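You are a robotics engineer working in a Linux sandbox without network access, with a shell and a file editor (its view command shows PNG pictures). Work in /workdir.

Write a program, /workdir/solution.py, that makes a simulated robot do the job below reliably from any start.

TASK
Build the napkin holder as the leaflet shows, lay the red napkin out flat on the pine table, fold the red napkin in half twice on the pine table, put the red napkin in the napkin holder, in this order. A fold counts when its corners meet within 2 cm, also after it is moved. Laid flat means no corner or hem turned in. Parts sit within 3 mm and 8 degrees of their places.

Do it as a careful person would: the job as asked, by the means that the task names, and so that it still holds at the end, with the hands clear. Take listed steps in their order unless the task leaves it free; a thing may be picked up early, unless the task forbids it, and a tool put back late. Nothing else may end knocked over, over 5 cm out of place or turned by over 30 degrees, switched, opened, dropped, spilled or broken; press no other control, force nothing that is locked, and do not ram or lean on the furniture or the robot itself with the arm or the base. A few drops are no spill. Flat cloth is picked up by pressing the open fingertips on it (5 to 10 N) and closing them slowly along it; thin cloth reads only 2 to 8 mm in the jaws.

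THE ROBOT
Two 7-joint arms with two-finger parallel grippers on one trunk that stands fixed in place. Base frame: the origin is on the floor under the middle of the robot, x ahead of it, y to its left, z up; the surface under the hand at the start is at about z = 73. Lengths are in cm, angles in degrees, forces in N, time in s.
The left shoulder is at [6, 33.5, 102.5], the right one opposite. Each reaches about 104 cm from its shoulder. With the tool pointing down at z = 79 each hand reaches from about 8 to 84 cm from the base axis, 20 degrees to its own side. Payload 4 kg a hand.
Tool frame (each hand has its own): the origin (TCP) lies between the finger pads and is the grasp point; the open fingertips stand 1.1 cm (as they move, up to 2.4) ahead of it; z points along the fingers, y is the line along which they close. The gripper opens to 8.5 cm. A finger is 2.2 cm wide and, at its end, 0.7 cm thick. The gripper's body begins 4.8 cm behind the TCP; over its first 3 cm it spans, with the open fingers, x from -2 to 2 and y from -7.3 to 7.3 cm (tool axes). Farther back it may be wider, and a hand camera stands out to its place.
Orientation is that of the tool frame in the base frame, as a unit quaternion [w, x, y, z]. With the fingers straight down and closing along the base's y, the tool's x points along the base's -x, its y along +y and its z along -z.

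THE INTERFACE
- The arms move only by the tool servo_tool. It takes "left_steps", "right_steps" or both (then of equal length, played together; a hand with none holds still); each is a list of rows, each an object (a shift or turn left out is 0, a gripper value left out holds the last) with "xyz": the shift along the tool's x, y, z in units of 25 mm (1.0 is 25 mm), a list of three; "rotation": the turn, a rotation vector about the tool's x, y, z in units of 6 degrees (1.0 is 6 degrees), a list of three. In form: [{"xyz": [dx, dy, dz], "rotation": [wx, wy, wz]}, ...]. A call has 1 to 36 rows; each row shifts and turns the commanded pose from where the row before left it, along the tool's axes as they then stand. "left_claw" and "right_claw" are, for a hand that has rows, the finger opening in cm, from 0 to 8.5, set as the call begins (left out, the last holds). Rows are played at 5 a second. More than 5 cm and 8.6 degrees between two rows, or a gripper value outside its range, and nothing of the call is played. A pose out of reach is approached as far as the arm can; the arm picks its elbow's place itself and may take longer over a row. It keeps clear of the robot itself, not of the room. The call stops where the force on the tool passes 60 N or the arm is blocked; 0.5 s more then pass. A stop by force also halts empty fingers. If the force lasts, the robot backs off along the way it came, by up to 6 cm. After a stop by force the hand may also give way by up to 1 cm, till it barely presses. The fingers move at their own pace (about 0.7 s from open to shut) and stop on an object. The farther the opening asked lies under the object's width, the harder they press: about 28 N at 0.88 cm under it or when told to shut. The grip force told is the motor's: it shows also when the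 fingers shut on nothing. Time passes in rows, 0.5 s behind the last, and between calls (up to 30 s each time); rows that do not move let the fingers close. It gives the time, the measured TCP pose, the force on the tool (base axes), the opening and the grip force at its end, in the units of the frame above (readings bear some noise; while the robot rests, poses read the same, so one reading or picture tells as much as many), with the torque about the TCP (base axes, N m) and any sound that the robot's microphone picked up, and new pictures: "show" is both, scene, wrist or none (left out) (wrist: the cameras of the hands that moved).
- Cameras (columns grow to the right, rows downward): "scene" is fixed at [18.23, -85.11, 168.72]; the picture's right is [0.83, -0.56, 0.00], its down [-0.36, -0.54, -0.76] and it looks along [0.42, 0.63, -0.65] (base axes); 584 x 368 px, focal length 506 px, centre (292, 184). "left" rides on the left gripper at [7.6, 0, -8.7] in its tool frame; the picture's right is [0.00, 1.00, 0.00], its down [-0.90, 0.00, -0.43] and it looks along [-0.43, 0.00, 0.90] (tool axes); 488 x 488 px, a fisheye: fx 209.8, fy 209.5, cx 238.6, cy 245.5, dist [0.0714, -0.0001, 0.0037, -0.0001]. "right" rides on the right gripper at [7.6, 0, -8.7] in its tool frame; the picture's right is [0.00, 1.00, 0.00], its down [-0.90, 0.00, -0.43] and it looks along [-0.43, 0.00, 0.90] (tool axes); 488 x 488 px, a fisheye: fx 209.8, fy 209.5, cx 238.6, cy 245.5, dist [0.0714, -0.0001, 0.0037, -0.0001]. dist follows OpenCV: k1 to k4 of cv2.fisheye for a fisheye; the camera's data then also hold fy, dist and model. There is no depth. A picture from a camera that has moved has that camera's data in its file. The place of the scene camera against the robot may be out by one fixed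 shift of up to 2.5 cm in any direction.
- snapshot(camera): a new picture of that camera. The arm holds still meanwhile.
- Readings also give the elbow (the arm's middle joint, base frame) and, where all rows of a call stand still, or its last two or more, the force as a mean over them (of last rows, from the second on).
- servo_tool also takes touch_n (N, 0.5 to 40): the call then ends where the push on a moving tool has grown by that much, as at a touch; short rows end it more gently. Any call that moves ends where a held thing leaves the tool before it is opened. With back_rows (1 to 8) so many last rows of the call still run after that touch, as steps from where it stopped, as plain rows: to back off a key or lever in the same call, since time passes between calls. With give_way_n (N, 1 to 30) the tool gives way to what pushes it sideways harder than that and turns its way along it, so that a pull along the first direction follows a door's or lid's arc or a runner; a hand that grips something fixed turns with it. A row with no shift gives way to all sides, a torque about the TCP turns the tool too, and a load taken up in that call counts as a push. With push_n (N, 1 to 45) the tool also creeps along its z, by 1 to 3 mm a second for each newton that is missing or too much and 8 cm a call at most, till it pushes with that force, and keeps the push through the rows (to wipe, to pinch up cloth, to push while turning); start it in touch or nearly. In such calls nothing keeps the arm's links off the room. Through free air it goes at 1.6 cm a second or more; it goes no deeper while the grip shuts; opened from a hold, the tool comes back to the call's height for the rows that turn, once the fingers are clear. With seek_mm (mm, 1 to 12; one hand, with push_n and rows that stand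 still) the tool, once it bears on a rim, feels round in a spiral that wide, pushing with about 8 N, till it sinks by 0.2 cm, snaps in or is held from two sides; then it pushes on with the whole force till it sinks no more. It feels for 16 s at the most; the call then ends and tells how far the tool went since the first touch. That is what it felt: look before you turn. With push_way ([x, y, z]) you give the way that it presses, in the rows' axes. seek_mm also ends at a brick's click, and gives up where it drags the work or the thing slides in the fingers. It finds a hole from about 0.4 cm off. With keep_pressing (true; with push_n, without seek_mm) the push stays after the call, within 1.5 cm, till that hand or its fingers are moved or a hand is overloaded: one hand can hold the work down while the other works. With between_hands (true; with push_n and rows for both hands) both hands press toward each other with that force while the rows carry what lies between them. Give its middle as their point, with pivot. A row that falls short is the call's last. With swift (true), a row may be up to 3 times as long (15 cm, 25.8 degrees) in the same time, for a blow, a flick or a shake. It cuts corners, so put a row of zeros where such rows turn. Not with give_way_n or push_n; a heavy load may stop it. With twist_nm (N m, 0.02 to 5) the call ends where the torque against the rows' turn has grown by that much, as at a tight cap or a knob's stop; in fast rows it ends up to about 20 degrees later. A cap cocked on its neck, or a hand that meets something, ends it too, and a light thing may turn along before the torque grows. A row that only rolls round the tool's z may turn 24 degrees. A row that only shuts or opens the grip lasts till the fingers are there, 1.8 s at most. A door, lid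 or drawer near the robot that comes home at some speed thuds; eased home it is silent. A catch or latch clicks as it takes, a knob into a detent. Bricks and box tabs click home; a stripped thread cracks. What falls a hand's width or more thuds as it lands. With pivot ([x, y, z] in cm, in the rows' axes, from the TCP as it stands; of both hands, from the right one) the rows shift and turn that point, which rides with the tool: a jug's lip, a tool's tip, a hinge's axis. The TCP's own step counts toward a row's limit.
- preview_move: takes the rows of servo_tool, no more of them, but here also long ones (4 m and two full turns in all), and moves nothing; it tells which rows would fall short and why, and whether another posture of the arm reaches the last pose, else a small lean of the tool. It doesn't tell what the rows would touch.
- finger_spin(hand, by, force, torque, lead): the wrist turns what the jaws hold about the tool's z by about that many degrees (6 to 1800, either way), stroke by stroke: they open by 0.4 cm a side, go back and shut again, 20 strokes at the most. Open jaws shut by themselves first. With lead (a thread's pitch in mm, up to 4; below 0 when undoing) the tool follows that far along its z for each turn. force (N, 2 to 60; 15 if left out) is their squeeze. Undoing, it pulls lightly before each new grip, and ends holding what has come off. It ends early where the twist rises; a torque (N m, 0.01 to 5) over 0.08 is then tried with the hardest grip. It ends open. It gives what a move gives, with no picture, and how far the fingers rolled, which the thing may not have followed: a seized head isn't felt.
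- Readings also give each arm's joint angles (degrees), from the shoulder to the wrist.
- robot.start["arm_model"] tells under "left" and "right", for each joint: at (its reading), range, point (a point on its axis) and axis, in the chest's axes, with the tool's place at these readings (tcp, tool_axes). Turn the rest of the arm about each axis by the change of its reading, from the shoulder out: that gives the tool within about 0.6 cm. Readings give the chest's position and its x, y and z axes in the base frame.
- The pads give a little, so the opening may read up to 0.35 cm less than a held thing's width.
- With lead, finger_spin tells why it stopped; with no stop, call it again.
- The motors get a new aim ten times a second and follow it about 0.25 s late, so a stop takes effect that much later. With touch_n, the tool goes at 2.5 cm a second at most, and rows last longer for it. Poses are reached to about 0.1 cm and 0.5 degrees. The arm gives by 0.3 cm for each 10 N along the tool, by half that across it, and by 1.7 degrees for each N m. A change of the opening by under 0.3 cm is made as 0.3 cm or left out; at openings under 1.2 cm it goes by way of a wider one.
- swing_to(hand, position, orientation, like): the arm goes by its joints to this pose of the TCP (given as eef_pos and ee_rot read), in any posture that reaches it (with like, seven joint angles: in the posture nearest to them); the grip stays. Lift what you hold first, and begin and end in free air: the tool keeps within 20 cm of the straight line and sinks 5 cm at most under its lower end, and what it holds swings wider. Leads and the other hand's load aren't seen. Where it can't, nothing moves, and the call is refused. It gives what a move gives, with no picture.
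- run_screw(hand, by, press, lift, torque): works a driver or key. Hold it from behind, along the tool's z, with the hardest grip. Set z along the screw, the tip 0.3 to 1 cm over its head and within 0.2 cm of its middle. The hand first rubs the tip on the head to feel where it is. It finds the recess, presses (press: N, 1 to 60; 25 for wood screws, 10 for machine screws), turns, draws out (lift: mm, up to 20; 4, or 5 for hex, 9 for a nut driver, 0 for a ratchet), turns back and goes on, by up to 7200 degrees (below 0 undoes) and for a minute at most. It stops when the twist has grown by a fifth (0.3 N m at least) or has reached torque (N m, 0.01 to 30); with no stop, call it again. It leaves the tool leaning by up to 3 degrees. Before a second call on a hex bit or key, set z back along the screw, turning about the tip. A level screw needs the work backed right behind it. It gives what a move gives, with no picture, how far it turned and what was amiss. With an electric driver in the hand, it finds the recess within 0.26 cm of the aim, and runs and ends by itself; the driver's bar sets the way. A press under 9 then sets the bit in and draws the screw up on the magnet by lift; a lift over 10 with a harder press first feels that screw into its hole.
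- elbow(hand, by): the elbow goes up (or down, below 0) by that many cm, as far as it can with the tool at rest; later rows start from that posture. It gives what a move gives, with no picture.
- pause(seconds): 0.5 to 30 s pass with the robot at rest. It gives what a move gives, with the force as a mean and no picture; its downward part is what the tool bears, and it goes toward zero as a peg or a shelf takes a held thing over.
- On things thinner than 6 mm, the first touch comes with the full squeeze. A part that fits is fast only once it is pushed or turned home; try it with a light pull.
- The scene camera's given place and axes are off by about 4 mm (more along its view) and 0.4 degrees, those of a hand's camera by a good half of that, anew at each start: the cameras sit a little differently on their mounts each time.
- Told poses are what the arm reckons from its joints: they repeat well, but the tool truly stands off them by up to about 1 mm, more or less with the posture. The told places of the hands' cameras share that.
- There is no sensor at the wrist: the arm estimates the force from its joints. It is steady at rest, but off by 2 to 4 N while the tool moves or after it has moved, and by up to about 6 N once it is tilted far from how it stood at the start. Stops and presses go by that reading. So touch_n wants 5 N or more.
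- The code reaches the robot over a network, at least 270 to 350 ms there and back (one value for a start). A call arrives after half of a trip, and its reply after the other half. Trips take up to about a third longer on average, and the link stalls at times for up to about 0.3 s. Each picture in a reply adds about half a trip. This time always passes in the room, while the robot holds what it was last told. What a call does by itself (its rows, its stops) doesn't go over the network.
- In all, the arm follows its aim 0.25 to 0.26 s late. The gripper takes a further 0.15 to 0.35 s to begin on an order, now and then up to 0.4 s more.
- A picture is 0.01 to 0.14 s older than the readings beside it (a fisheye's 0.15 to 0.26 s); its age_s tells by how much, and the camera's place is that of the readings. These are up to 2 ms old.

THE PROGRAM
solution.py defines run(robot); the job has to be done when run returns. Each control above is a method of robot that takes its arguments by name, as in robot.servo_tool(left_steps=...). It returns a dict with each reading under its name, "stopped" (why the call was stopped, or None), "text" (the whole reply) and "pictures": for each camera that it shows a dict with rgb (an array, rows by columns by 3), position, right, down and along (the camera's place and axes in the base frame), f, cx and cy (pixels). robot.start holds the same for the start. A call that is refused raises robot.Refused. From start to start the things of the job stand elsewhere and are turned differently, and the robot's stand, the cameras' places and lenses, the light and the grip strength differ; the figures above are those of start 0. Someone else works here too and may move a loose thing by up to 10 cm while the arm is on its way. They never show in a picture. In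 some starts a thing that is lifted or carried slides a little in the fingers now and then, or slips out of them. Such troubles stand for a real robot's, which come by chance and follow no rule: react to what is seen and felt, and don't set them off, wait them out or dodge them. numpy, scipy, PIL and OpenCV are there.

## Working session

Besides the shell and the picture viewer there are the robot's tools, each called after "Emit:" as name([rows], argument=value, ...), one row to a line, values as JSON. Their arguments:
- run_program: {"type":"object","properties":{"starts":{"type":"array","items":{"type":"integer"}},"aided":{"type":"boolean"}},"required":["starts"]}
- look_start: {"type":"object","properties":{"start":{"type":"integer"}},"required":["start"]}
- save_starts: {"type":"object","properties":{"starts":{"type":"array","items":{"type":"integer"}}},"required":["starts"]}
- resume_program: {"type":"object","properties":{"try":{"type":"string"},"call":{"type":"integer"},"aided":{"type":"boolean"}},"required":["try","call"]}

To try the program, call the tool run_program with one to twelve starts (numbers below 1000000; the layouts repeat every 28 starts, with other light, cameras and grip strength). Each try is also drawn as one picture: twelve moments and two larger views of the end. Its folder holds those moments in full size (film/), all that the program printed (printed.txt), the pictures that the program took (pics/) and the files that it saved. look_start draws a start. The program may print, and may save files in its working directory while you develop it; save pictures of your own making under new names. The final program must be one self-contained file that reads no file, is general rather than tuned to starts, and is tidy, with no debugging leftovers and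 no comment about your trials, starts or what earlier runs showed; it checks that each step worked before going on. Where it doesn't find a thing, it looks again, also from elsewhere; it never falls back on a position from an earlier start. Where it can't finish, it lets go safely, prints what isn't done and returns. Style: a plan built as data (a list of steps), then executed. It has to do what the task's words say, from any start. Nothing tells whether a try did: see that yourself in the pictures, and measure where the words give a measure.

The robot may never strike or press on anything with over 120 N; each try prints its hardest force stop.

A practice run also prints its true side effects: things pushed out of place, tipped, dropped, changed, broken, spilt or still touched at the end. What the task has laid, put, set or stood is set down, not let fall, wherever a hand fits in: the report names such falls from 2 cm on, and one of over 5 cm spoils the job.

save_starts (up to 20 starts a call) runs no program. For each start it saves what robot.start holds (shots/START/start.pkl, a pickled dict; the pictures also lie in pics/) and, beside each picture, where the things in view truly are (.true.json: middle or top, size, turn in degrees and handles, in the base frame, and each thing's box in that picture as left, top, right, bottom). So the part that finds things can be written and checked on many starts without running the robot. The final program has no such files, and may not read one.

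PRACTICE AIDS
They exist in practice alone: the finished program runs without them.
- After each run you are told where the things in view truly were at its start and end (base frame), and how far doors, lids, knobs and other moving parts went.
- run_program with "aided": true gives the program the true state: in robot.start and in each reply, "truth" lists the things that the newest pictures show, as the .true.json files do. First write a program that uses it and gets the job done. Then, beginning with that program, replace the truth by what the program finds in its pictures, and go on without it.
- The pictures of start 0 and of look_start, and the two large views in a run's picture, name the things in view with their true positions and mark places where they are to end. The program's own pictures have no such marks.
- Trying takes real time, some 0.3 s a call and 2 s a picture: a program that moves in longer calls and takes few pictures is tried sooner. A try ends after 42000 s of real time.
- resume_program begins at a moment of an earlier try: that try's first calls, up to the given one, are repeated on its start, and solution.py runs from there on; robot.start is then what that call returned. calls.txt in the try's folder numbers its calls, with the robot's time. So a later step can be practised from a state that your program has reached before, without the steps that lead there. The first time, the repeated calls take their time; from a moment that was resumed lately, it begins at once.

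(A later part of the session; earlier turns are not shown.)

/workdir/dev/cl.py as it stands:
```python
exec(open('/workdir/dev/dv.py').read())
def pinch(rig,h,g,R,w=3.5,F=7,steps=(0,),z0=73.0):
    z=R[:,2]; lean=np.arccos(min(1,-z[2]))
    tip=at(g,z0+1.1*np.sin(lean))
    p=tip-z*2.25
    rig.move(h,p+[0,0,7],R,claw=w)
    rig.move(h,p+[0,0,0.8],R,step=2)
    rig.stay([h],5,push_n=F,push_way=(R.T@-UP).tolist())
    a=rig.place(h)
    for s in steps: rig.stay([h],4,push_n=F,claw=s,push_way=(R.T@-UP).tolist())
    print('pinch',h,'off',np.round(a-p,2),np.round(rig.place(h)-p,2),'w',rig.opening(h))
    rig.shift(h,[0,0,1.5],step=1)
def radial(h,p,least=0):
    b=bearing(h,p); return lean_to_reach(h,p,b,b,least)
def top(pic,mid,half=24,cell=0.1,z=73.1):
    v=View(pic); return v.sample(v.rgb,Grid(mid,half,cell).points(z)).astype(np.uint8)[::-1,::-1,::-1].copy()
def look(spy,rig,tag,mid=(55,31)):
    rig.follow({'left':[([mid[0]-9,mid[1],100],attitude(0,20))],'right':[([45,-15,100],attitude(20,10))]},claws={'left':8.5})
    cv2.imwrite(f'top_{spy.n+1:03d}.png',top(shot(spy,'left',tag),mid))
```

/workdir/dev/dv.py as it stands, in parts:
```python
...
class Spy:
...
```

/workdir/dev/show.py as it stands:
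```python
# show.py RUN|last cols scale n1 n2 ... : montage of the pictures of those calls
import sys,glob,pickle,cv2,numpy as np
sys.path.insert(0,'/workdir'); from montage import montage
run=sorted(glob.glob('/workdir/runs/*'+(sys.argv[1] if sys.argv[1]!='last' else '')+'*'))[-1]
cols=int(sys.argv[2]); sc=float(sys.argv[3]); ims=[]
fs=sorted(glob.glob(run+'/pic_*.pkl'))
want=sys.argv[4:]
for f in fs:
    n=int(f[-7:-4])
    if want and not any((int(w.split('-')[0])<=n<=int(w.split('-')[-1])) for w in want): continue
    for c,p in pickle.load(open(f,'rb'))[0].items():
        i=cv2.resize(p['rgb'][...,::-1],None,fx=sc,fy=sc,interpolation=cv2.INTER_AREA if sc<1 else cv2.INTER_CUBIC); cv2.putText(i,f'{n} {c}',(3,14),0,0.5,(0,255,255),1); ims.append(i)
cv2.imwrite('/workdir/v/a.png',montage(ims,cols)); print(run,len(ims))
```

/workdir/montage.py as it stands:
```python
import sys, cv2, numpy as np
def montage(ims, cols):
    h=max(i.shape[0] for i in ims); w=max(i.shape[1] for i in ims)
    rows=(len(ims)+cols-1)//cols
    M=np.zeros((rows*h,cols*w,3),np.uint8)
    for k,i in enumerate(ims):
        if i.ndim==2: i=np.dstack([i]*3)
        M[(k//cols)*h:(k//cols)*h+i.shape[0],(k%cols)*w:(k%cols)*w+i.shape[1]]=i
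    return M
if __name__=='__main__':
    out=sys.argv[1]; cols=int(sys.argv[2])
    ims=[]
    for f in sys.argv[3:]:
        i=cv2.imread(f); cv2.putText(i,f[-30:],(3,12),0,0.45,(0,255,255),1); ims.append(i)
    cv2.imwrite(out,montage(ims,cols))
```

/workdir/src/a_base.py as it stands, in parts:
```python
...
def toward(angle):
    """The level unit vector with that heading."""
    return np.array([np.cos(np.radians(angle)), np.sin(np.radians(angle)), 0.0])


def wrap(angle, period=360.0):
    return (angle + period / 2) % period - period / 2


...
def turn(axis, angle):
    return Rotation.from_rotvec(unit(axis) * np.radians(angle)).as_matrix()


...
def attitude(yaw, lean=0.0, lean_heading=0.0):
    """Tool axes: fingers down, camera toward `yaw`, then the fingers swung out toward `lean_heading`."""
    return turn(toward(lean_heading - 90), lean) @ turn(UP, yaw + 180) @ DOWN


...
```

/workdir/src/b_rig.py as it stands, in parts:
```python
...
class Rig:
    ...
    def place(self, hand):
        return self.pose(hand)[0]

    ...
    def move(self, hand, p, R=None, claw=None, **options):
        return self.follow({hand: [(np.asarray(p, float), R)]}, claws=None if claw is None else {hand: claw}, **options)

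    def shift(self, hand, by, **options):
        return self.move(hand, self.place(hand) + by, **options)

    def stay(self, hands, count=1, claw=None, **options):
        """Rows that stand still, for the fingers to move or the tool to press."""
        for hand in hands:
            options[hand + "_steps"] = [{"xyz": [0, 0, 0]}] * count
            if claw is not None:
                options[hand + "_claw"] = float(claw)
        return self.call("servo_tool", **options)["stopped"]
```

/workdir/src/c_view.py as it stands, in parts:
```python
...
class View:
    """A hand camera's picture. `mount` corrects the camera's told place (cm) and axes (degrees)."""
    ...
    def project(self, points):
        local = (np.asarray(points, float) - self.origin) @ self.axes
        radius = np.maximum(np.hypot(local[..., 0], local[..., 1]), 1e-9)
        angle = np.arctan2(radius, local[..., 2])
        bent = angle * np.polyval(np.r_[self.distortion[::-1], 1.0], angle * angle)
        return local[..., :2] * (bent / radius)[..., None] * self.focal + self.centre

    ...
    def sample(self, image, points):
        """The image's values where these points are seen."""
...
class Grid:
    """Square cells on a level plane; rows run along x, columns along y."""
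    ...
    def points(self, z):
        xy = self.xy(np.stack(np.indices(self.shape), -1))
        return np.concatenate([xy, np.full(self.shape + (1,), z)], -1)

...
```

```bash
cd /workdir; python3 dev/show.py 015_start5 3 1; python3 -c "
import pickle,json
p,t=pickle.load(open('runs/015_start5/pic_004.pkl','rb'))
for x in t: print(json.dumps(x)[:900])
print({k:v for k,v in p['right'].items() if k!='rgb'})
"
```

```text
/workdir/runs/015_start5 6
{"name": "napkin holder", "centre": [62.9, -7.4, 75.0], "size": [26.4, 26.4, 1.6], "yaw": -91.0, "tilt": 0, "foot_top_z": [74.2, 75.8]}
{"name": "long picket fence", "centre": [70.8, -43.3, 73.6], "size": [10.0, 1.4, 4.2], "yaw": -159.0, "tilt": 97, "foot_top_z": [72.6, 74.5]}
{"name": "long picket fence", "centre": [57.2, -39.8, 76.0], "size": [10.0, 1.4, 4.2], "yaw": 121.0, "tilt": 12, "foot_top_z": [73.0, 79.0]}
{"name": "long picket fence", "centre": [64.6, -30.3, 76.3], "size": [10.0, 1.4, 4.2], "yaw": -91.0, "tilt": 0, "foot_top_z": [74.2, 78.4]}
{"name": "turned green tree", "centre": [74.4, -28.5, 77.4], "size": [3.2, 3.2, 6.4], "yaw": 94.0, "tilt": 0, "foot_top_z": [74.2, 80.6]}
{"name": "turned green tree", "centre": [56.7, -26.8, 77.4], "size": [3.2, 3.2, 6.4], "yaw": -174.0, "tilt": 0, "foot_top_z": [74.2, 80.6]}
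{"name": "turned green tree", "centre": [45.0, -20.8, 76.2], "size": [3.2, 3.2, 6.4], "yaw": -70.0, "tilt": 0, "foot_top_z": [73.0, 79.4]}
{"name": "turned green tree", "centre": [40.8, -32.4, 74.3], "size": [3.2, 3.2, 6.4], "yaw": 117.0, "tilt": 104, "foot_top_z": [71.4, 77.2]}
{"name": "red napkin", "centre": [70.7, 29.2, 74.7], "corners": [[59.5, 21.7, 74.5], [71.3, 16.2, 73.1], [77.9, 36.4, 76.3], [62.1, 37.6, 73.8]], "top_z": 79.0, "own_corners": [[73.6, 33.2, 73.0], [77.6, 27.4, 75.1], [71.3, 16.2, 73.1], [62.1, 37.6, 73.8]], "lies_open": 0.32}
{"name": "pine table", "top": [59.4, -28.7, 73.0], "size": [160.0, 78.0], "yaw": -91.0}
{"name": "napkin holder", "top": [62.9, -7.4, 75.8], "size": [20.0, 20.0], "yaw": -91.0}
{"name": "brown project board", "centre": [62.8, -15.7, 73.6], "size": [45.0, 30.0, 1.2], "yaw": -91.0, "tilt": 0, "foot_top_z": [73.0, 74.2]}
{"name": "napkin holder leaflet", "centre": [89.2, -16.2, 86.3], "size": [42.0, 19.3, 26.5], "yaw": -91.0, "tilt": 0, "foot_top_z": [73.0, 99.5]}
{'position': array([ 60.34, -12.2 ,  96.45]), 'right': array([-0.9083, -0.33  , -0.2572]), 'down': array([-0.412 ,  0.813 ,  0.4116]), 'along': array([ 0.0733,  0.4798, -0.8743]), 'f': 209.8, 'cx': 238.6, 'cy': 245.5, 'fy': 209.5, 'dist': array([ 0.0714, -0.0001,  0.0037, -0.0001]), 'model': 'fisheye', 'age_s': 0.188}
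```

View /workdir/v/a.png

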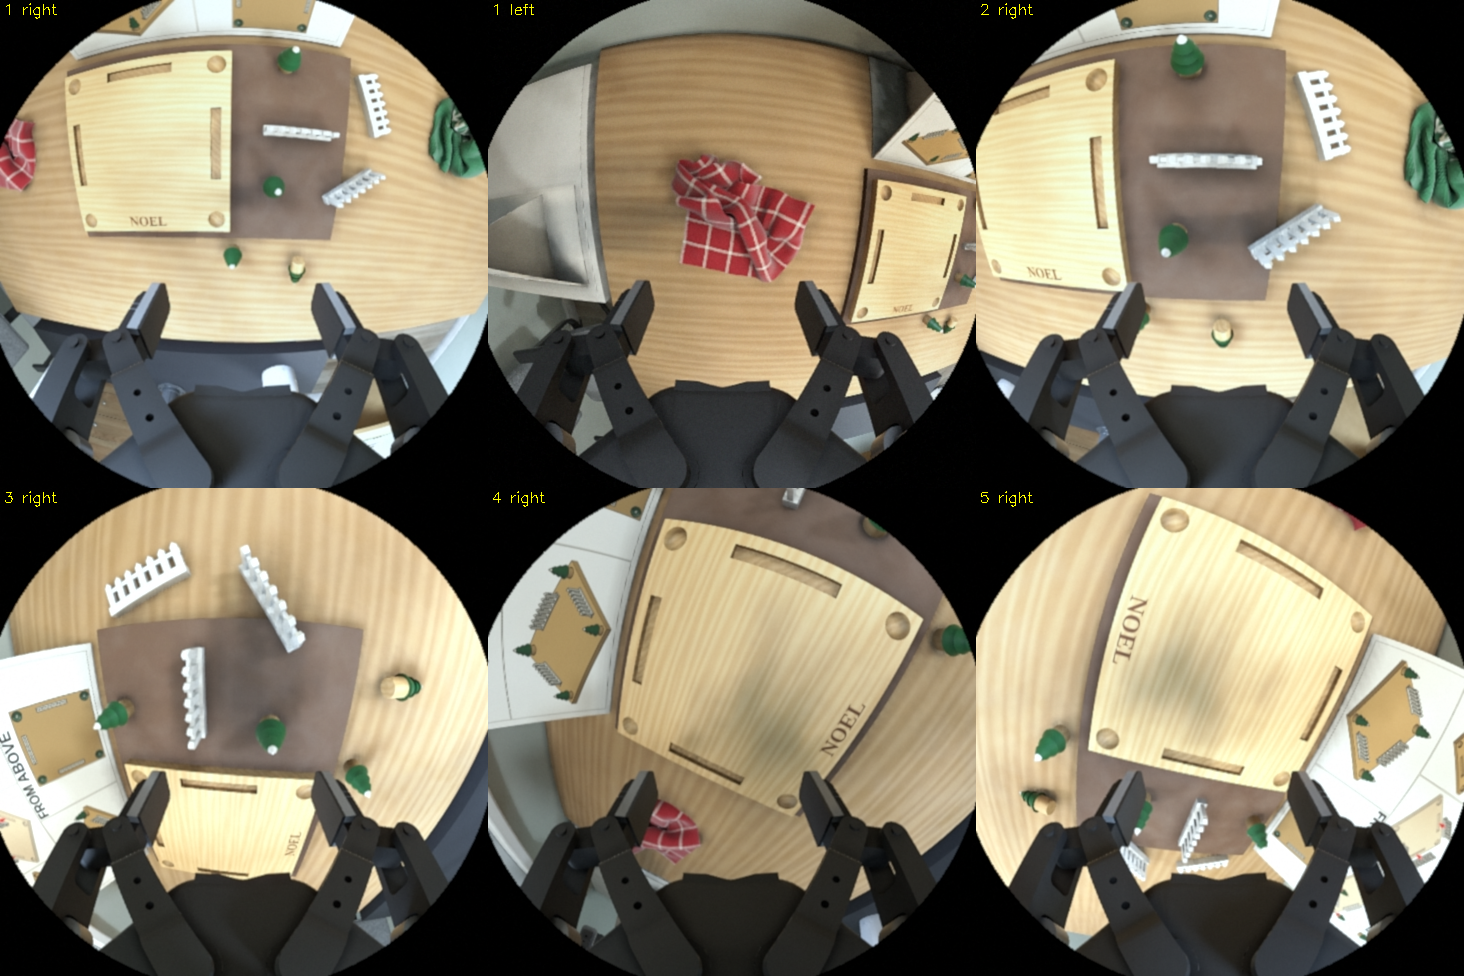

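```bash
cd /workdir; python3 - <<'E'
import glob,pickle,cv2,numpy as np
from montage import montage
ims=[]
for r in sorted(glob.glob('runs/015_*')):
    p,t=pickle.load(open(r+'/pic_001.pkl','rb'))
    i=p['right']['rgb'][:340,:,::-1].copy(); cv2.putText(i,r[9:],(3,14),0,0.5,(0,255,255),1); ims.append(i)
cv2.imwrite('v/a.png',montage(ims,3))
E
```

```text
(no output)
```

View /workdir/v/a.png

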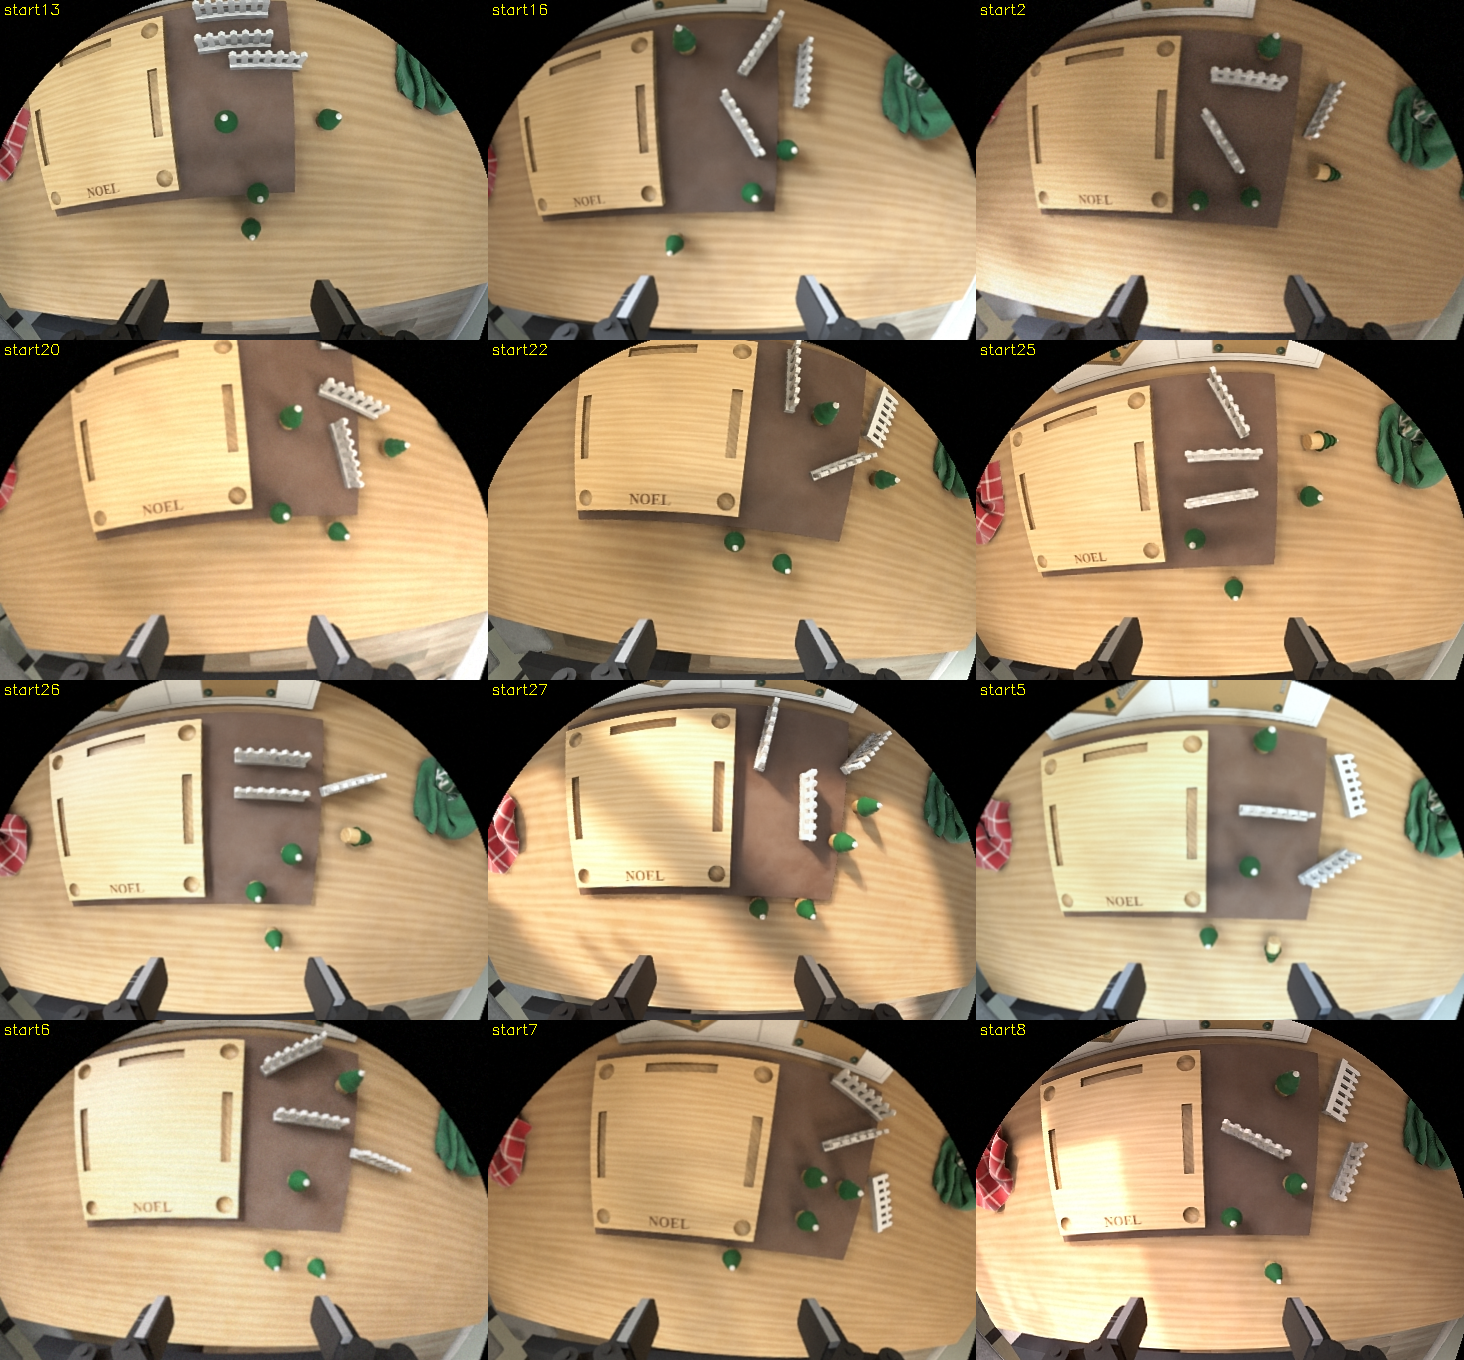

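```bash
cd /workdir; cat > dev/off.py <<'E'
# offline helpers
exec(open('/workdir/dev/dv.py').read())
import sys; sys.path.insert(0,'/workdir')
from montage import montage
def load(run,n):
    d=sorted(glob.glob(f'/workdir/runs/*{run}'))[-1]
    return pickle.load(open(f'{d}/pic_{n:03d}.pkl','rb'))
def named(t,name): return [x for x in t if name in x['name'] and 'centre' in x and 'leaflet' not in x['name']]
def bgr(a): return np.clip(a,0,255).astype(np.uint8)[...,::-1].copy()
STARTS=[2,5,6,7,8,13,16,20,22,25,26,27]
E
python3 - <<'E'
exec(open('/workdir/dev/off.py').read())
ims=[]
for s,n in ((2,4),(2,5),(25,4),(25,5)):
    p,t=load(f'015_start{s}',n); h=named(t,'napkin holder')[0]
    v=View(p['right']); c=np.array(h['centre']); R=turn(UP,h['yaw']+90)
    g=Grid([0,0],15,0.04); P=g.points(0)@R.T+at(c,75.8)
    im=bgr(v.sample(v.rgb,P))[::-1,::-1].copy()
    for k in range(-15,16):
        q=int((15-k)/0.04); 
        cv2.line(im,(q,0),(q,8 if k%5 else 16),(255,0,0),1); cv2.line(im,(0,q),(8 if k%5 else 16,q),(255,0,0),1)
    ims.append(im)
cv2.imwrite('v/a.png',montage(ims,2))
E
```

```text
(no output)
```

View /workdir/v/a.png

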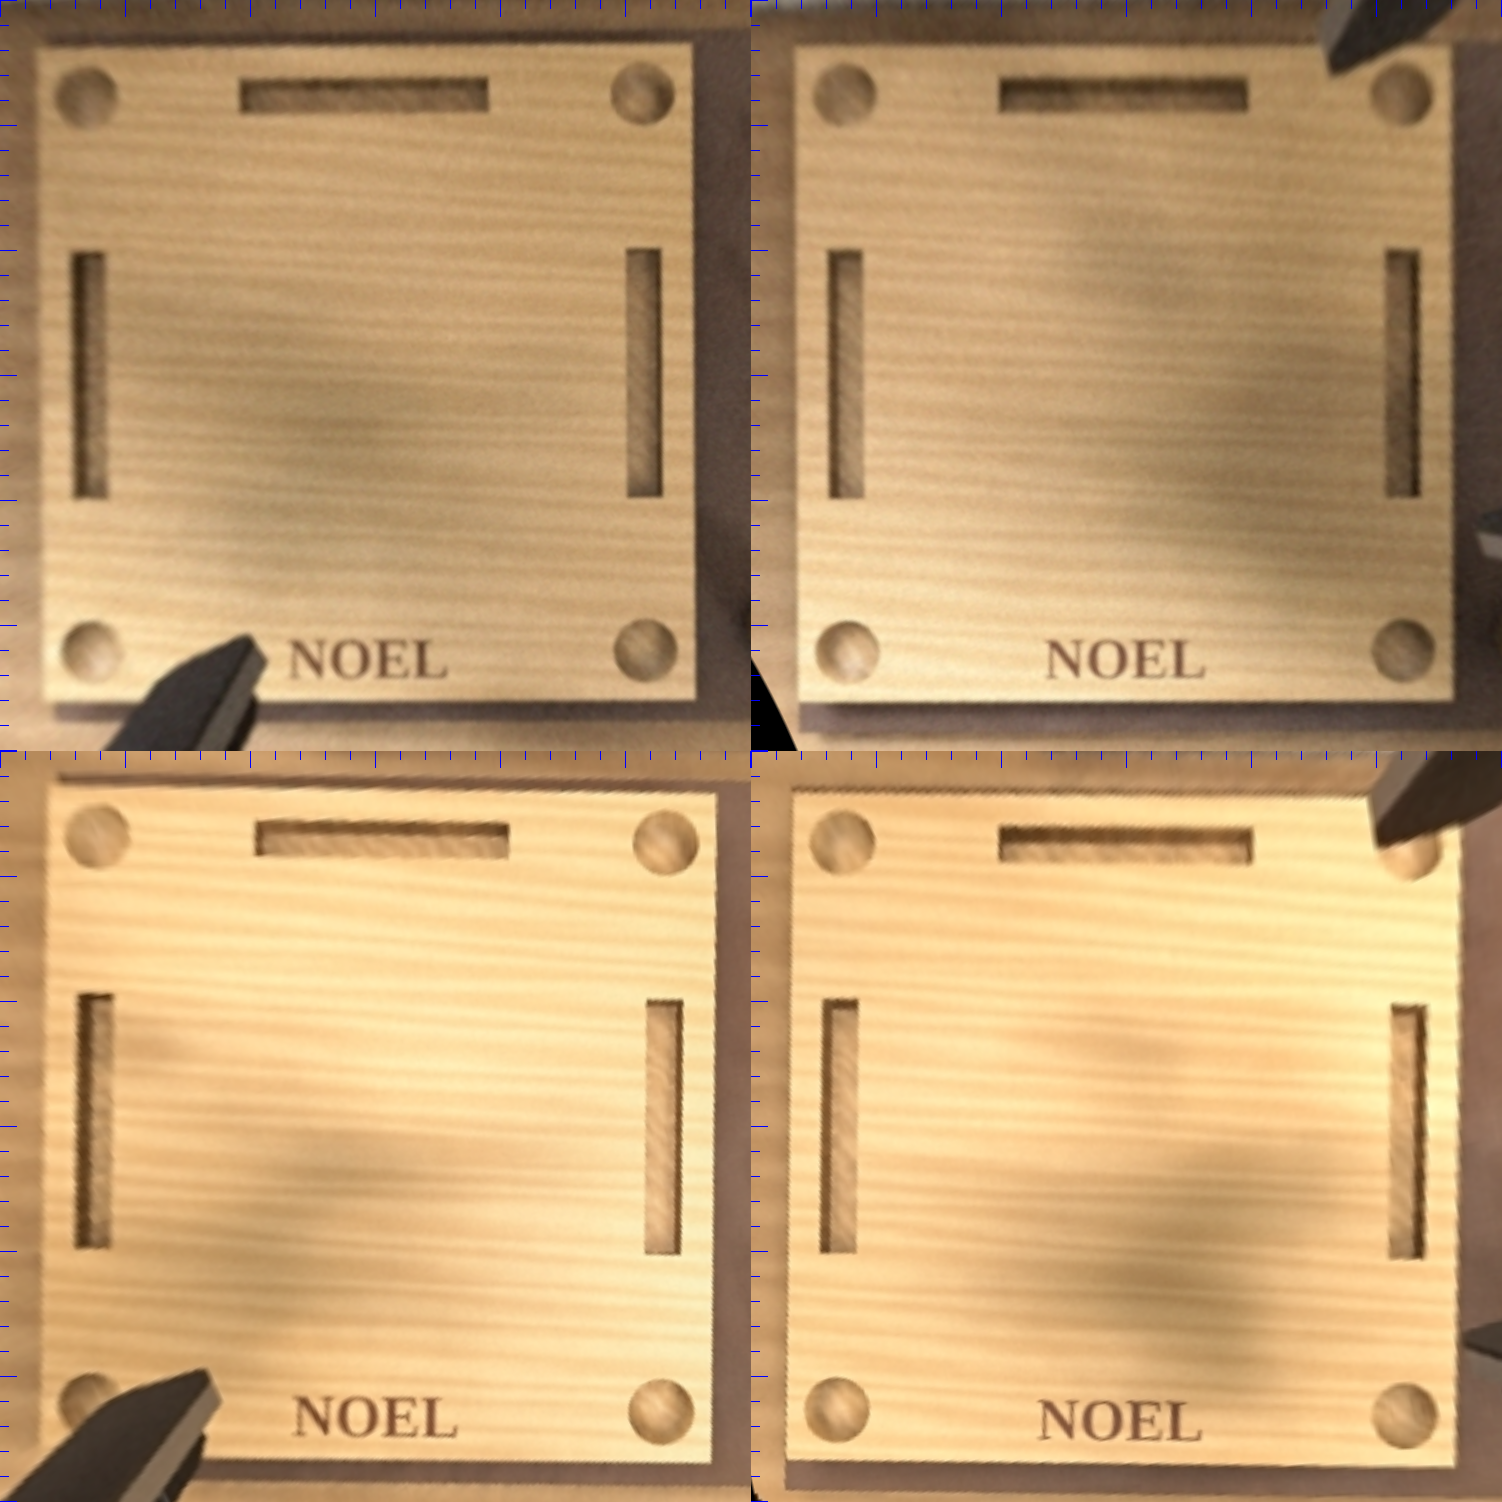

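```bash
cd /workdir; ls runs/004_start0/pics | head -40; python3 - <<'E'
exec(open('/workdir/dev/off.py').read())
ims=[]
def crop(v,c,r=75,sc=3):
    u=v.project(np.array(c)); x,y=int(u[0]),int(u[1])
    im=np.pad(v.rgb,((r,r),(r,r),(0,0)))[y:y+2*r,x:x+2*r]
    return cv2.resize(bgr(im),None,fx=sc,fy=sc,interpolation=cv2.INTER_CUBIC)
for s,n in ((5,3),(8,2),(22,3),(7,3),(13,2),(25,3)):
    p,t=load(f'015_start{s}',n); v=View(p['right'])
    for f in named(t,'fence'):
        if f['tilt']>80 or s==13: ims.append(crop(v,f['centre'],62,4))
    for f in named(t,'tree'):
        if f['tilt']>80: ims.append(crop(v,f['centre'],41,6))
cv2.imwrite('v/a.png',montage(ims,3))
E
```

```text
000_left.json
000_left.png
000_right.json
000_right.png
000_scene.json
000_scene.png
001_right.json
001_right.png
002_right.json
002_right.png
003_right.json
003_right.png
005_right.json
005_right.png
006_right.json
006_right.png
007_right.json
007_right.png
009_right.json
009_right.png
010_left.json
010_left.png
012_left.json
012_left.png
013_left.json
013_left.png
013_scene.json
013_scene.png
014_left.json
014_left.png
```

View /workdir/v/a.png

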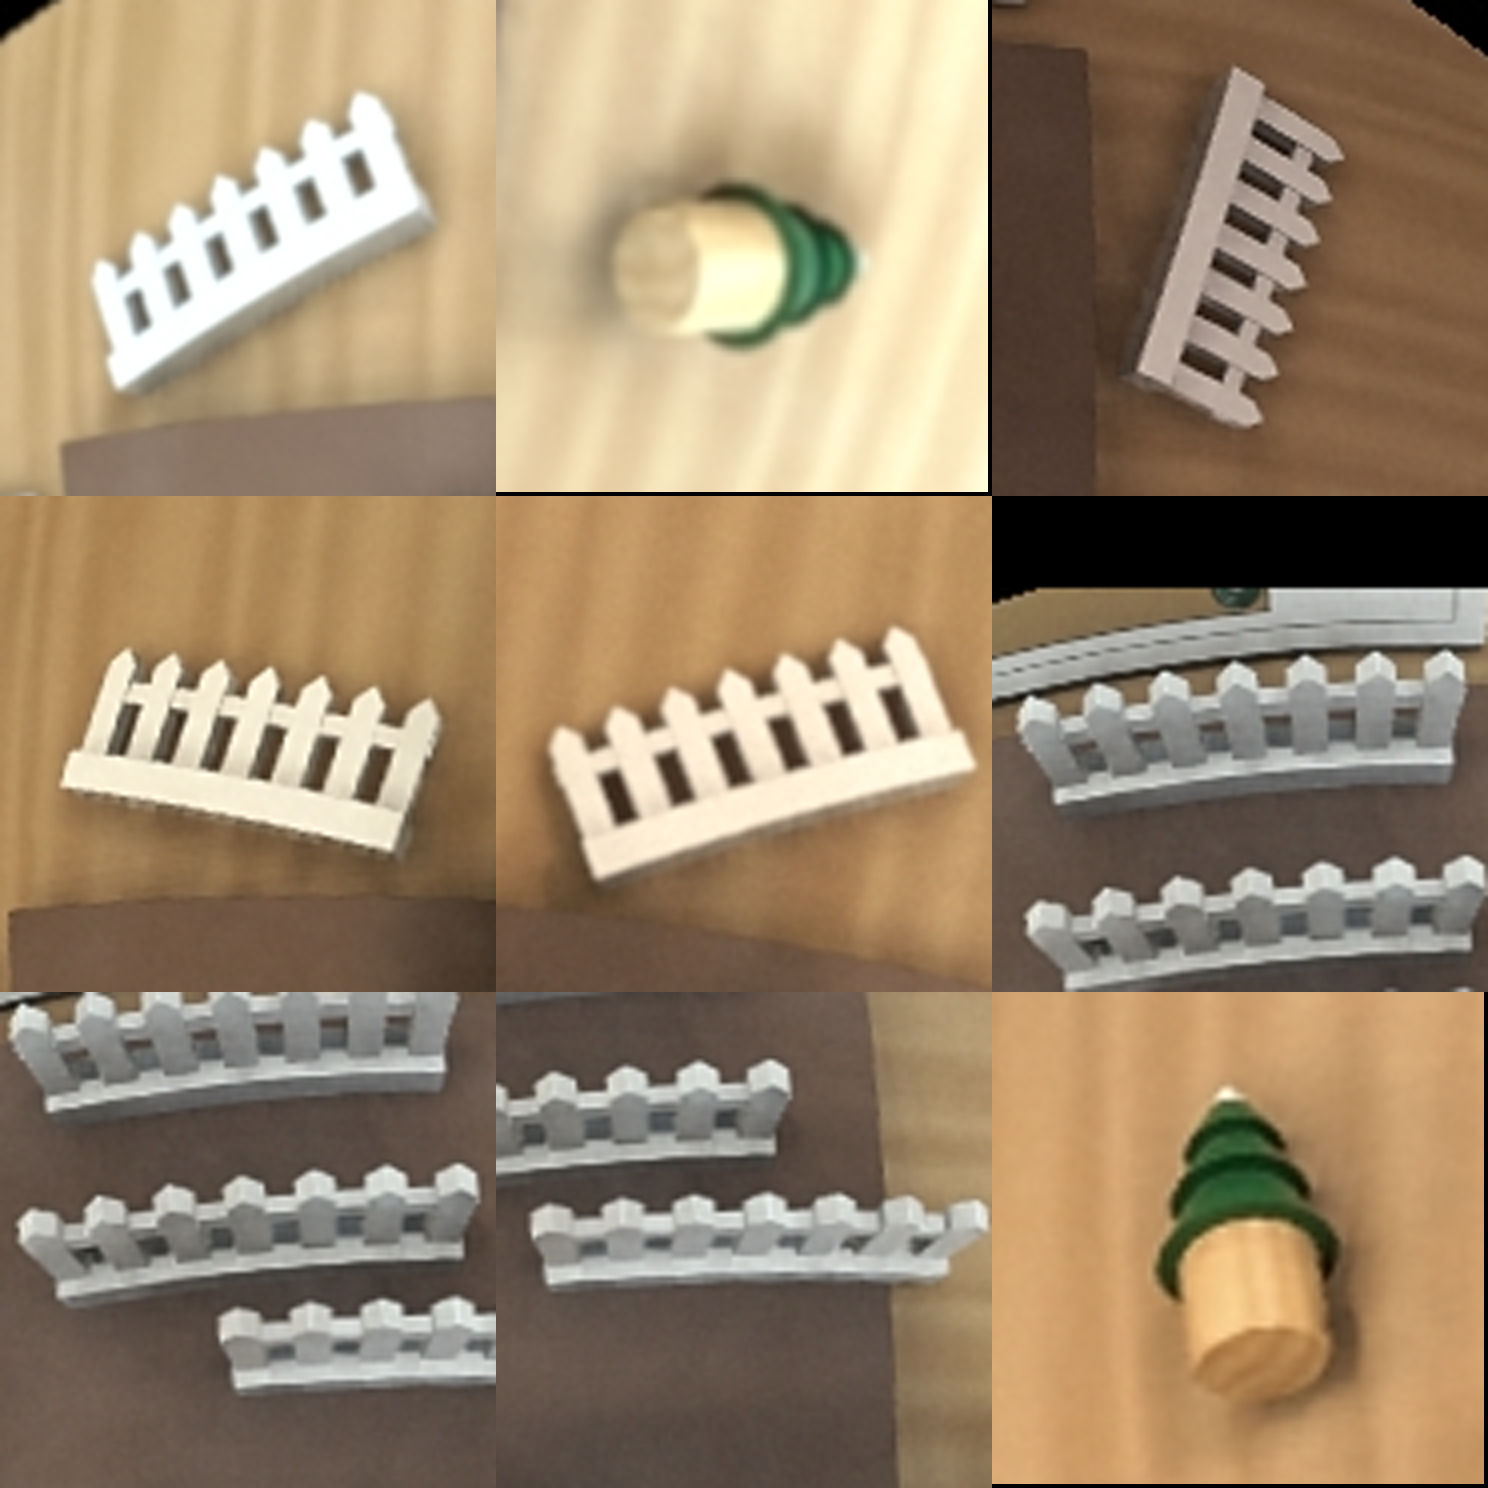

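```bash
cd /workdir; cat > solution.py <<'E'
exec(open('/workdir/dev/cl.py').read())
def nm(spy,name): return [x for x in spy.truth if name in x['name'] and 'centre' in x and 'leaflet' not in x['name']]
def run(robot):
    spy=Spy(robot); rig=Rig(spy); H='right'
    rig.move(H,[54,-22,98],attitude(0,0),show='wrist')
    h=nm(spy,'napkin holder')[0]; c=np.array(h['centre']); Y=h['yaw']+90; u=toward(Y); v=toward(Y+90)
    fs=nm(spy,'fence'); ts=nm(spy,'tree'); print(h['centre'],Y,[(f['centre'],f['yaw']) for f in fs],[t['centre'] for t in ts])
    fs=sorted(fs,key=lambda f:f['centre'][0])
    for f,(su,sv,off) in zip(fs,((0,-11.2,0),(0,11.2,0.2))):
        foot=f['foot_top_z'][0]; yaw=wrap(f['yaw'],180)
        p=at(f['centre'],foot+3.9)
        rig.move(H,p+[0,0,7],attitude(yaw),claw=3.5,show='wrist')
        rig.move(H,p,step=2,show='wrist')
        rig.stay([H],5,claw=0,show='wrist')
        rig.shift(H,[0,0,7],show='wrist')
        g=at(c+su*u+sv*v+off*v,75.8+3.9)
        rig.move(H,g+[0,0,5],attitude(Y))
        rig.move(H,g+[0,0,0.5],attitude(Y),step=2,show='wrist')
        print(spy.n,[(f['centre'],f['yaw'],f['tilt']) for f in nm(spy,'fence')])
        rig.stay([H],8,push_n=15,seek_mm=4,show='wrist')
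        print(rig.place(H)-g, rig.reading['text'][-400:])
        rig.stay([H],4,claw=3)
        rig.shift(H,[0,0,7],show='wrist')
        print(spy.n,[(f['centre'],f['yaw'],f['tilt']) for f in nm(spy,'fence')],nm(spy,'napkin holder')[0]['centre'])
    for t,(su,sv,off) in zip(ts,((-11.2,-11.2,0),(-11.2,11.2,0.2))):
        foot=t['foot_top_z'][0]; yaw=0
        p=at(t['centre'],foot+3.6)
        rig.move(H,p+[0,0,8],attitude(yaw),claw=5.5,show='wrist')
        rig.move(H,p,step=2,show='wrist')
        rig.stay([H],5,claw=0,show='wrist')
        rig.shift(H,[0,0,9],show='wrist')
        g=at(c+su*u+sv*v+off*v,75.8+3.6)
        rig.move(H,g+[0,0,8],attitude(Y))
        rig.move(H,g+[0,0,0.5],attitude(Y),step=2,show='wrist')
        print(spy.n,[(f['centre'],f['tilt']) for f in nm(spy,'tree')])
        rig.stay([H],8,push_n=15,seek_mm=4,show='wrist')
        print(rig.place(H)-g, rig.reading['text'][-400:])
        rig.stay([H],4,claw=5)
        rig.shift(H,[0,0,9],show='wrist')
        print(spy.n,[(f['centre'],f['tilt']) for f in nm(spy,'tree')],nm(spy,'napkin holder')[0]['centre'])
E
```

```text
(no output)
```

Emit:
run_program(starts=[0], aided=true)

```text
start 0: the program ran to its end; ended at 129 s after 37 calls; force stops 0; side effects: none; picture: runs/016_start0/film.png
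truly, at the start (base frame, cm): napkin holder middle [71.3, -5.6, 75.0], turned -99.0 degrees; long picket fence middle [77.6, -35.0, 76.3], turned 72.0 degrees; long picket fence middle [74.9, -29.2, 76.3], turned -99.0 degrees; long picket fence middle [69.8, -28.4, 76.3], turned -99.0 degrees; turned green tree middle [62.5, -31.9, 77.4], turned 30.0 degrees; turned green tree middle [66.7, -40.5, 76.2], turned 153.0 degrees; turned green tree middle [52.2, -18.6, 76.2], turned 127.0 degrees; turned green tree middle [56.4, -25.2, 77.4], turned 179.0 degrees; red napkin middle [89.1, 25.2, 74.4], its own corners [[91.4, 28.7, 73.1], [98.2, 23.6, 74.1], [93.4, 14.5, 73.3], [77.2, 32.9, 73.2]], 34% lying open; pine table top [64.9, -26.4, 73.0], turned -100.0 degrees; napkin holder top [71.3, -5.6, 75.8], turned -99.0 degrees; brown project board middle [70.0, -13.8, 73.6], turned -99.0 degrees
truly, at the end (base frame, cm): napkin holder middle [71.2, -5.7, 75.0], turned -99.0 degrees; long picket fence middle [77.6, -35.0, 76.3], turned 72.0 degrees; long picket fence middle [73.4, -5.2, 77.9], turned -162.0 degrees; long picket fence middle [69.5, -16.7, 77.1], turned 171.0 degrees; turned green tree middle [58.4, -15.0, 78.2], turned 22.0 degrees; turned green tree middle [61.9, 7.1, 78.2], turned 143.0 degrees; turned green tree middle [52.2, -18.6, 76.2], turned 127.0 degrees; turned green tree middle [56.4, -25.2, 77.4], turned 179.0 degrees; red napkin middle [89.1, 25.2, 74.4], its own corners [[91.4, 28.7, 73.1], [98.2, 23.6, 74.1], [93.4, 14.5, 73.3], [77.2, 32.9, 73.2]], 34% lying open; pine table top [64.9, -26.4, 73.0], turned -100.0 degrees; napkin holder top [71.2, -5.7, 75.8], turned -99.0 degrees; brown project board middle [70.0, -13.8, 73.6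], turned -99.0 degrees; napkin holder leaflet middle [96.3, -18.8, 86.3], turned -100.0 degrees
dth: 0.6
right_grip_force: 26.2
right_joint angles: [6.5, 63.2, -20.9, 52.5, 20.1, 67.0, -33.5]
right_elbow: [43.31, -29.42, 121.7]
right joints allow a turn about the tool's z of: [170.0, -220.0]
the right tool went since the first touch: [0.01, -0.06, -0.15]
chest position: [-0.01, 0.01, 102.48]
chest axes: [[1.0, 0.0, 0.0002], [0.0, 1.0, 0.0], [-0.0002, 0.0, 1.0]]
10 [([77.6, -35.0, 76.3], 72.0, 0), ([74.9, -29.2, 76.3], -99.0, 0), ([69.6, -16.7, 77.1], 171.0, 0)] [71.3, -5.7, 75.0]
16 [([77.6, -35.0, 76.3], 72.0, 0), ([73.4, -5.3, 82.3], -161.0, 1), ([69.6, -16.7, 77.1], 171.0, 0)]
[  0.3466471  -10.77964708  -0.39      ] que: [-0.22, 0.24, 0.08]
right_width: 0.6
right_grip_force: 26.1
right_joint angles: [20.1, 78.7, -23.2, 14.2, 22.9, 87.3, -7.4]
right_elbow: [44.89, -19.38, 111.0]
right joints allow a turn about the tool's z of: [170.0, -180.0]
the right tool went since the first touch: [0.09, 0.16, -0.26]
chest position: [-0.0, 0.01, 102.48]
chest axes: [[1.0, 0.0, 0.0001], [0.0, 1.0, 0.0], [-0.0001, 0.0, 1.0]]
19 [([77.6, -35.0, 76.3], 72.0, 0), ([73.5, -5.2, 77.9], -162.0, 0), ([69.6, -16.7, 77.1], 171.0, 0)] [71.3, -5.7, 75.0]
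25 [([58.7, -14.9, 79.6], 0), ([66.7, -40.5, 76.2], 0), ([52.2, -18.6, 76.2], 0), ([56.4, -25.2, 77.4], 0)]
[-0.13582458  0.03004341 -0.83      ] , -35.2]
right_elbow: [37.01, -25.8, 130.11]
right joints allow a turn about the tool's z of: [190.0, -250.0]
the right tool went since the first touch: [-0.2, -0.03, -0.74]
chest position: [0.01, 0.01, 102.48]
chest axes: [[1.0, 0.0, 0.0], [0.0, 1.0, 0.0], [0.0, 0.0, 1.0]]
stopped in row 8 (right hand): it sank and bears again, or is held from two sides; the commanded pose is now the measured one
28 [([58.4, -14.9, 78.2], 0), ([66.7, -40.5, 76.2], 0), ([52.2, -18.6, 76.2], 0), ([56.4, -25.2, 77.4], 0)] [71.3, -5.7, 75.0]
34 [([58.4, -14.9, 78.2], 0), ([62.0, 7.4, 79.7], 0), ([52.2, -18.6, 76.2], 0), ([56.4, -25.2, 77.4], 0)]
[-0.09124349 -0.27171309 -0.99      ]  -47.1]
right_elbow: [38.69, -12.02, 118.6]
right joints allow a turn about the tool's z of: [140.0, -240.0]
the right tool went since the first touch: [-0.21, -0.27, -0.84]
chest position: [0.01, 0.01, 102.48]
chest axes: [[1.0, 0.0, 0.0], [0.0, 1.0, 0.0], [0.0, 0.0, 1.0]]
stopped in row 8 (right hand): it sank and bears again, or is held from two sides; the commanded pose is now the measured one
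37 [([58.4, -15.0, 78.2], 0), ([61.9, 7.1, 78.2], 0), ([52.2, -18.6, 76.2], 0), ([56.4, -25.2, 77.4], 0)] [71.2, -5.7, 75.0]
```

```bash
cd /workdir; cut -c1-260 runs/016_start0/log.txt | sed -e 's/ j \[[^]]*\]//' | head -40; python3 dev/show.py last 4 0.75 3 4 7 8 10 21 22 25 26 28 37 16
```

```text
1 servo {'right_steps': 23, 'show': 'wrist'} t 5.3 real 3  | r [54.03, -21.98, 98.0] w 8.53 g 0.0 F [-0.3, 0.6, -1.5]
2 servo {'right_steps': 11, 'right_claw': 3.5, 'show': 'wrist'} t 8.9 real 6  | r [69.8, -28.41, 85.08] w 3.48 g 0.2 F [0.0, 0.9, -1.2]
3 servo {'right_steps': 4, 'show': 'wrist'} t 10.7 real 7  | r [69.81, -28.35, 78.13] w 3.48 g 0.1 F [-0.1, 0.5, -0.6]
4 servo {'show': 'wrist', 'right_steps': 5, 'right_claw': 0.0} t 13.2 real 9  | r [69.8, -28.36, 78.17] w 0.6 g 26.1 F [0.0, 0.5, -0.6]
5 servo {'right_steps': 2, 'show': 'wrist'} t 14.5 real 11  | r [69.78, -28.35, 85.21] w 0.6 g 26.5 F [-0.9, -0.1, -2.3]
6 servo {'right_steps': 12} t 17.9 real 14  | r [69.58, -16.69, 84.68] w 0.6 g 26.3 F [-0.9, -1.2, -1.7]
7 servo {'right_steps': 3, 'show': 'wrist'} t 19.3 real 16  | r [69.55, -16.61, 80.18] w 0.6 g 25.8 F [-0.6, -0.4, -0.5]
8 servo {'push_n': 15, 'seek_mm': 4, 'show': 'wrist', 'right_steps': 8} t 37.6 real 44  | r [69.57, -16.65, 78.8] w 0.6 g 26.2 F [-2.2, 1.4, 6.0] ## the right tool went since the first touch: [0.01, -0.06, -0.15]
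9 servo {'right_steps': 4, 'right_claw': 3.0} t 40.2 real 46  | r [69.56, -16.67, 78.8] w 3.0 g 0.1 F [-0.8, 1.2, -1.2]
10 servo {'right_steps': 2, 'show': 'wrist'} t 41.4 real 47  | r [69.46, -16.63, 85.12] w 3.0 g 0.0 F [-0.2, -0.6, -1.6]
11 servo {'right_steps': 12, 'right_claw': 3.5, 'show': 'wrist'} t 45.5 real 50  | r [74.92, -29.21, 85.3] w 3.48 g 0.1 F [0.1, 0.8, -2.6]
12 servo {'right_steps': 4, 'show': 'wrist'} t 48.0 real 52  | r [74.9, -29.21, 77.95] w 3.48 g 0.1 F [-0.8, 0.3, -0.9]
13 servo {'show': 'wrist', 'right_steps': 5, 'right_claw': 0.0} t 50.5 real 55  | r [74.9, -29.21, 77.96] w 0.6 g 26.4 F [-0.7, 0.3, -0.9]
14 servo {'right_steps': 2, 'show': 'wrist'} t 51.9 real 57  | r [74.87, -29.15, 84.97] w 0.6 g 26.4 F [-0.3, 0.6, -1.4]
15 servo {'right_steps': 12} t 54.7 real 60  | r [73.59, -6.92, 84.59] w 0.6 g 26.8 F [-1.5, -0.7, -1.3] ## right hand out of reach, approached as far as the arm can: row 8 (row 8: joint 4 at its end (1 is at the shoulder); short 
16 servo {'right_steps': 7, 'show': 'wrist'} t 56.1 real 62  | r [73.3, -5.28, 83.93] w 0.6 g 26.3 F [-0.3, 0.2, -1.2] ## right hand out of reach, approached as far as the arm can: row 2 (row 2: joint 4 at its end (1 is at the sh
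17 servo {'push_n': 15, 'seek_mm': 4, 'show': 'wrist', 'right_steps': 8} t 76.2 real 91  | r [73.43, -5.12, 79.31] w 0.6 g 26.1 F [1.4, 1.1, 6.5] ## the right tool went since the first touch: [0.09, 0.16, -0.26]
18 servo {'right_steps': 4, 'right_claw': 3.0} t 79.0 real 94  | r [73.42, -5.15, 79.31] w 3.0 g 0.0 F [-0.2, 0.5, -1.0]
19 servo {'right_steps': 2, 'show': 'wrist'} t 80.7 real 96  | r [73.18, -5.19, 85.59] w 3.0 g 0.0 F [-0.2, 0.7, -2.2]
20 servo {'right_steps': 8, 'right_claw': 5.5, 'show': 'wrist'} t 83.7 real 98  | r [62.65, -31.93, 86.0] w 5.47 g 0.1 F [-0.6, 0.8, -1.7]
21 servo {'right_steps': 5, 'show': 'wrist'} t 85.8 real 99  | r [62.44, -31.8, 77.78] w 5.47 g 0.1 F [0.3, 0.0, -1.0]
22 servo {'show': 'wrist', 'right_steps': 5, 'right_claw': 0.0} t 88.3 real 102  | r [62.44, -31.8, 77.83] w 3.12 g 28.2 F [0.3, 0.1, -0.9]
23 servo {'right_steps': 3, 'show': 'wrist'} t 89.8 real 104  | r [62.44, -31.86, 86.76] w 3.12 g 27.8 F [-0.1, 0.7, -1.4]
24 servo {'right_steps': 5} t 92.1 real 106  | r [58.44, -14.9, 87.34] w 3.12 g 27.5 F [-1.0, 0.5, -2.4]
25 servo {'right_steps': 4, 'show': 'wrist'} t 94.5 real 109  | r [58.56, -14.88, 80.03] w 3.12 g 27.9 F [-1.1, -0.5, -0.2]
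26 servo {'push_n': 15, 'seek_mm': 4, 'show': 'wrist', 'right_steps': 8} t 100.0 real 116 stopped in row 8 (right hand): it sank and bears again, or is held from two sides; the com | r [58.35, -14.88, 78.57] w 3.12 g 28.0 F [-0.8, 0.3, 0.4] j [14, 49, -9, 82, 
27 servo {'right_steps': 4, 'right_claw': 5.0} t 102.1 real 117  | r [58.35, -14.88, 78.57] w 4.95 g 0.0 F [-0.9, 0.2, 0.2]
28 servo {'right_steps': 3, 'show': 'wrist'} t 104.2 real 119  | r [58.29, -14.83, 87.39] w 4.95 g 0.1 F [-0.6, 0.3, -0.7]
29 servo {'right_steps': 7, 'right_claw': 5.5, 'show': 'wrist'} t 107.3 real 121  | r [66.7, -40.44, 84.83] w 5.47 g 0.0 F [-0.6, 0.9, -2.3]
30 servo {'right_steps': 5, 'show': 'wrist'} t 110.0 real 123  | r [66.75, -40.62, 76.44] w 5.47 g 0.0 F [-0.8, 0.1, 0.4]
31 servo {'show': 'wrist', 'right_steps': 5, 'right_claw': 0.0} t 112.4 real 125  | r [66.75, -40.62, 76.47] w 3.08 g 27.7 F [-0.8, 0.0, 0.6]
32 servo {'right_steps': 3, 'show': 'wrist'} t 114.0 real 127  | r [66.69, -40.6, 85.46] w 3.08 g 28.1 F [-0.1, 0.5, -1.2]
33 servo {'right_steps': 13} t 117.7 real 130  | r [61.89, 7.42, 87.19] w 3.08 g 27.6 F [-1.9, 0.4, -1.5]
34 servo {'right_steps': 4, 'show': 'wrist'} t 119.4 real 133  | r [62.09, 7.42, 79.94] w 3.08 g 28.1 F [-1.0, 1.8, -1.0]
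35 servo {'push_n': 15, 'seek_mm': 4, 'show': 'wrist', 'right_steps': 8} t 124.8 real 140 stopped in row 8 (right hand): it sank and bears again, or is held from two sides; the com | r [61.93, 7.14, 78.41] w 3.05 g 27.9 F [-0.1, -0.2, 0.5] j [34, 68, -7, 40, 7
36 servo {'right_steps': 4, 'right_claw': 5.0} t 127.1 real 142  | r [61.93, 7.14, 78.41] w 5.0 g 0.1 F [-0.1, 0.4, -0.3]
37 servo {'right_steps': 3, 'show': 'wrist'} t 128.5 real 143  | r [61.98, 7.15, 87.36] w 5.0 g 0.0 F [-1.8, 0.8, -1.4]
/workdir/runs/016_start0 12
```

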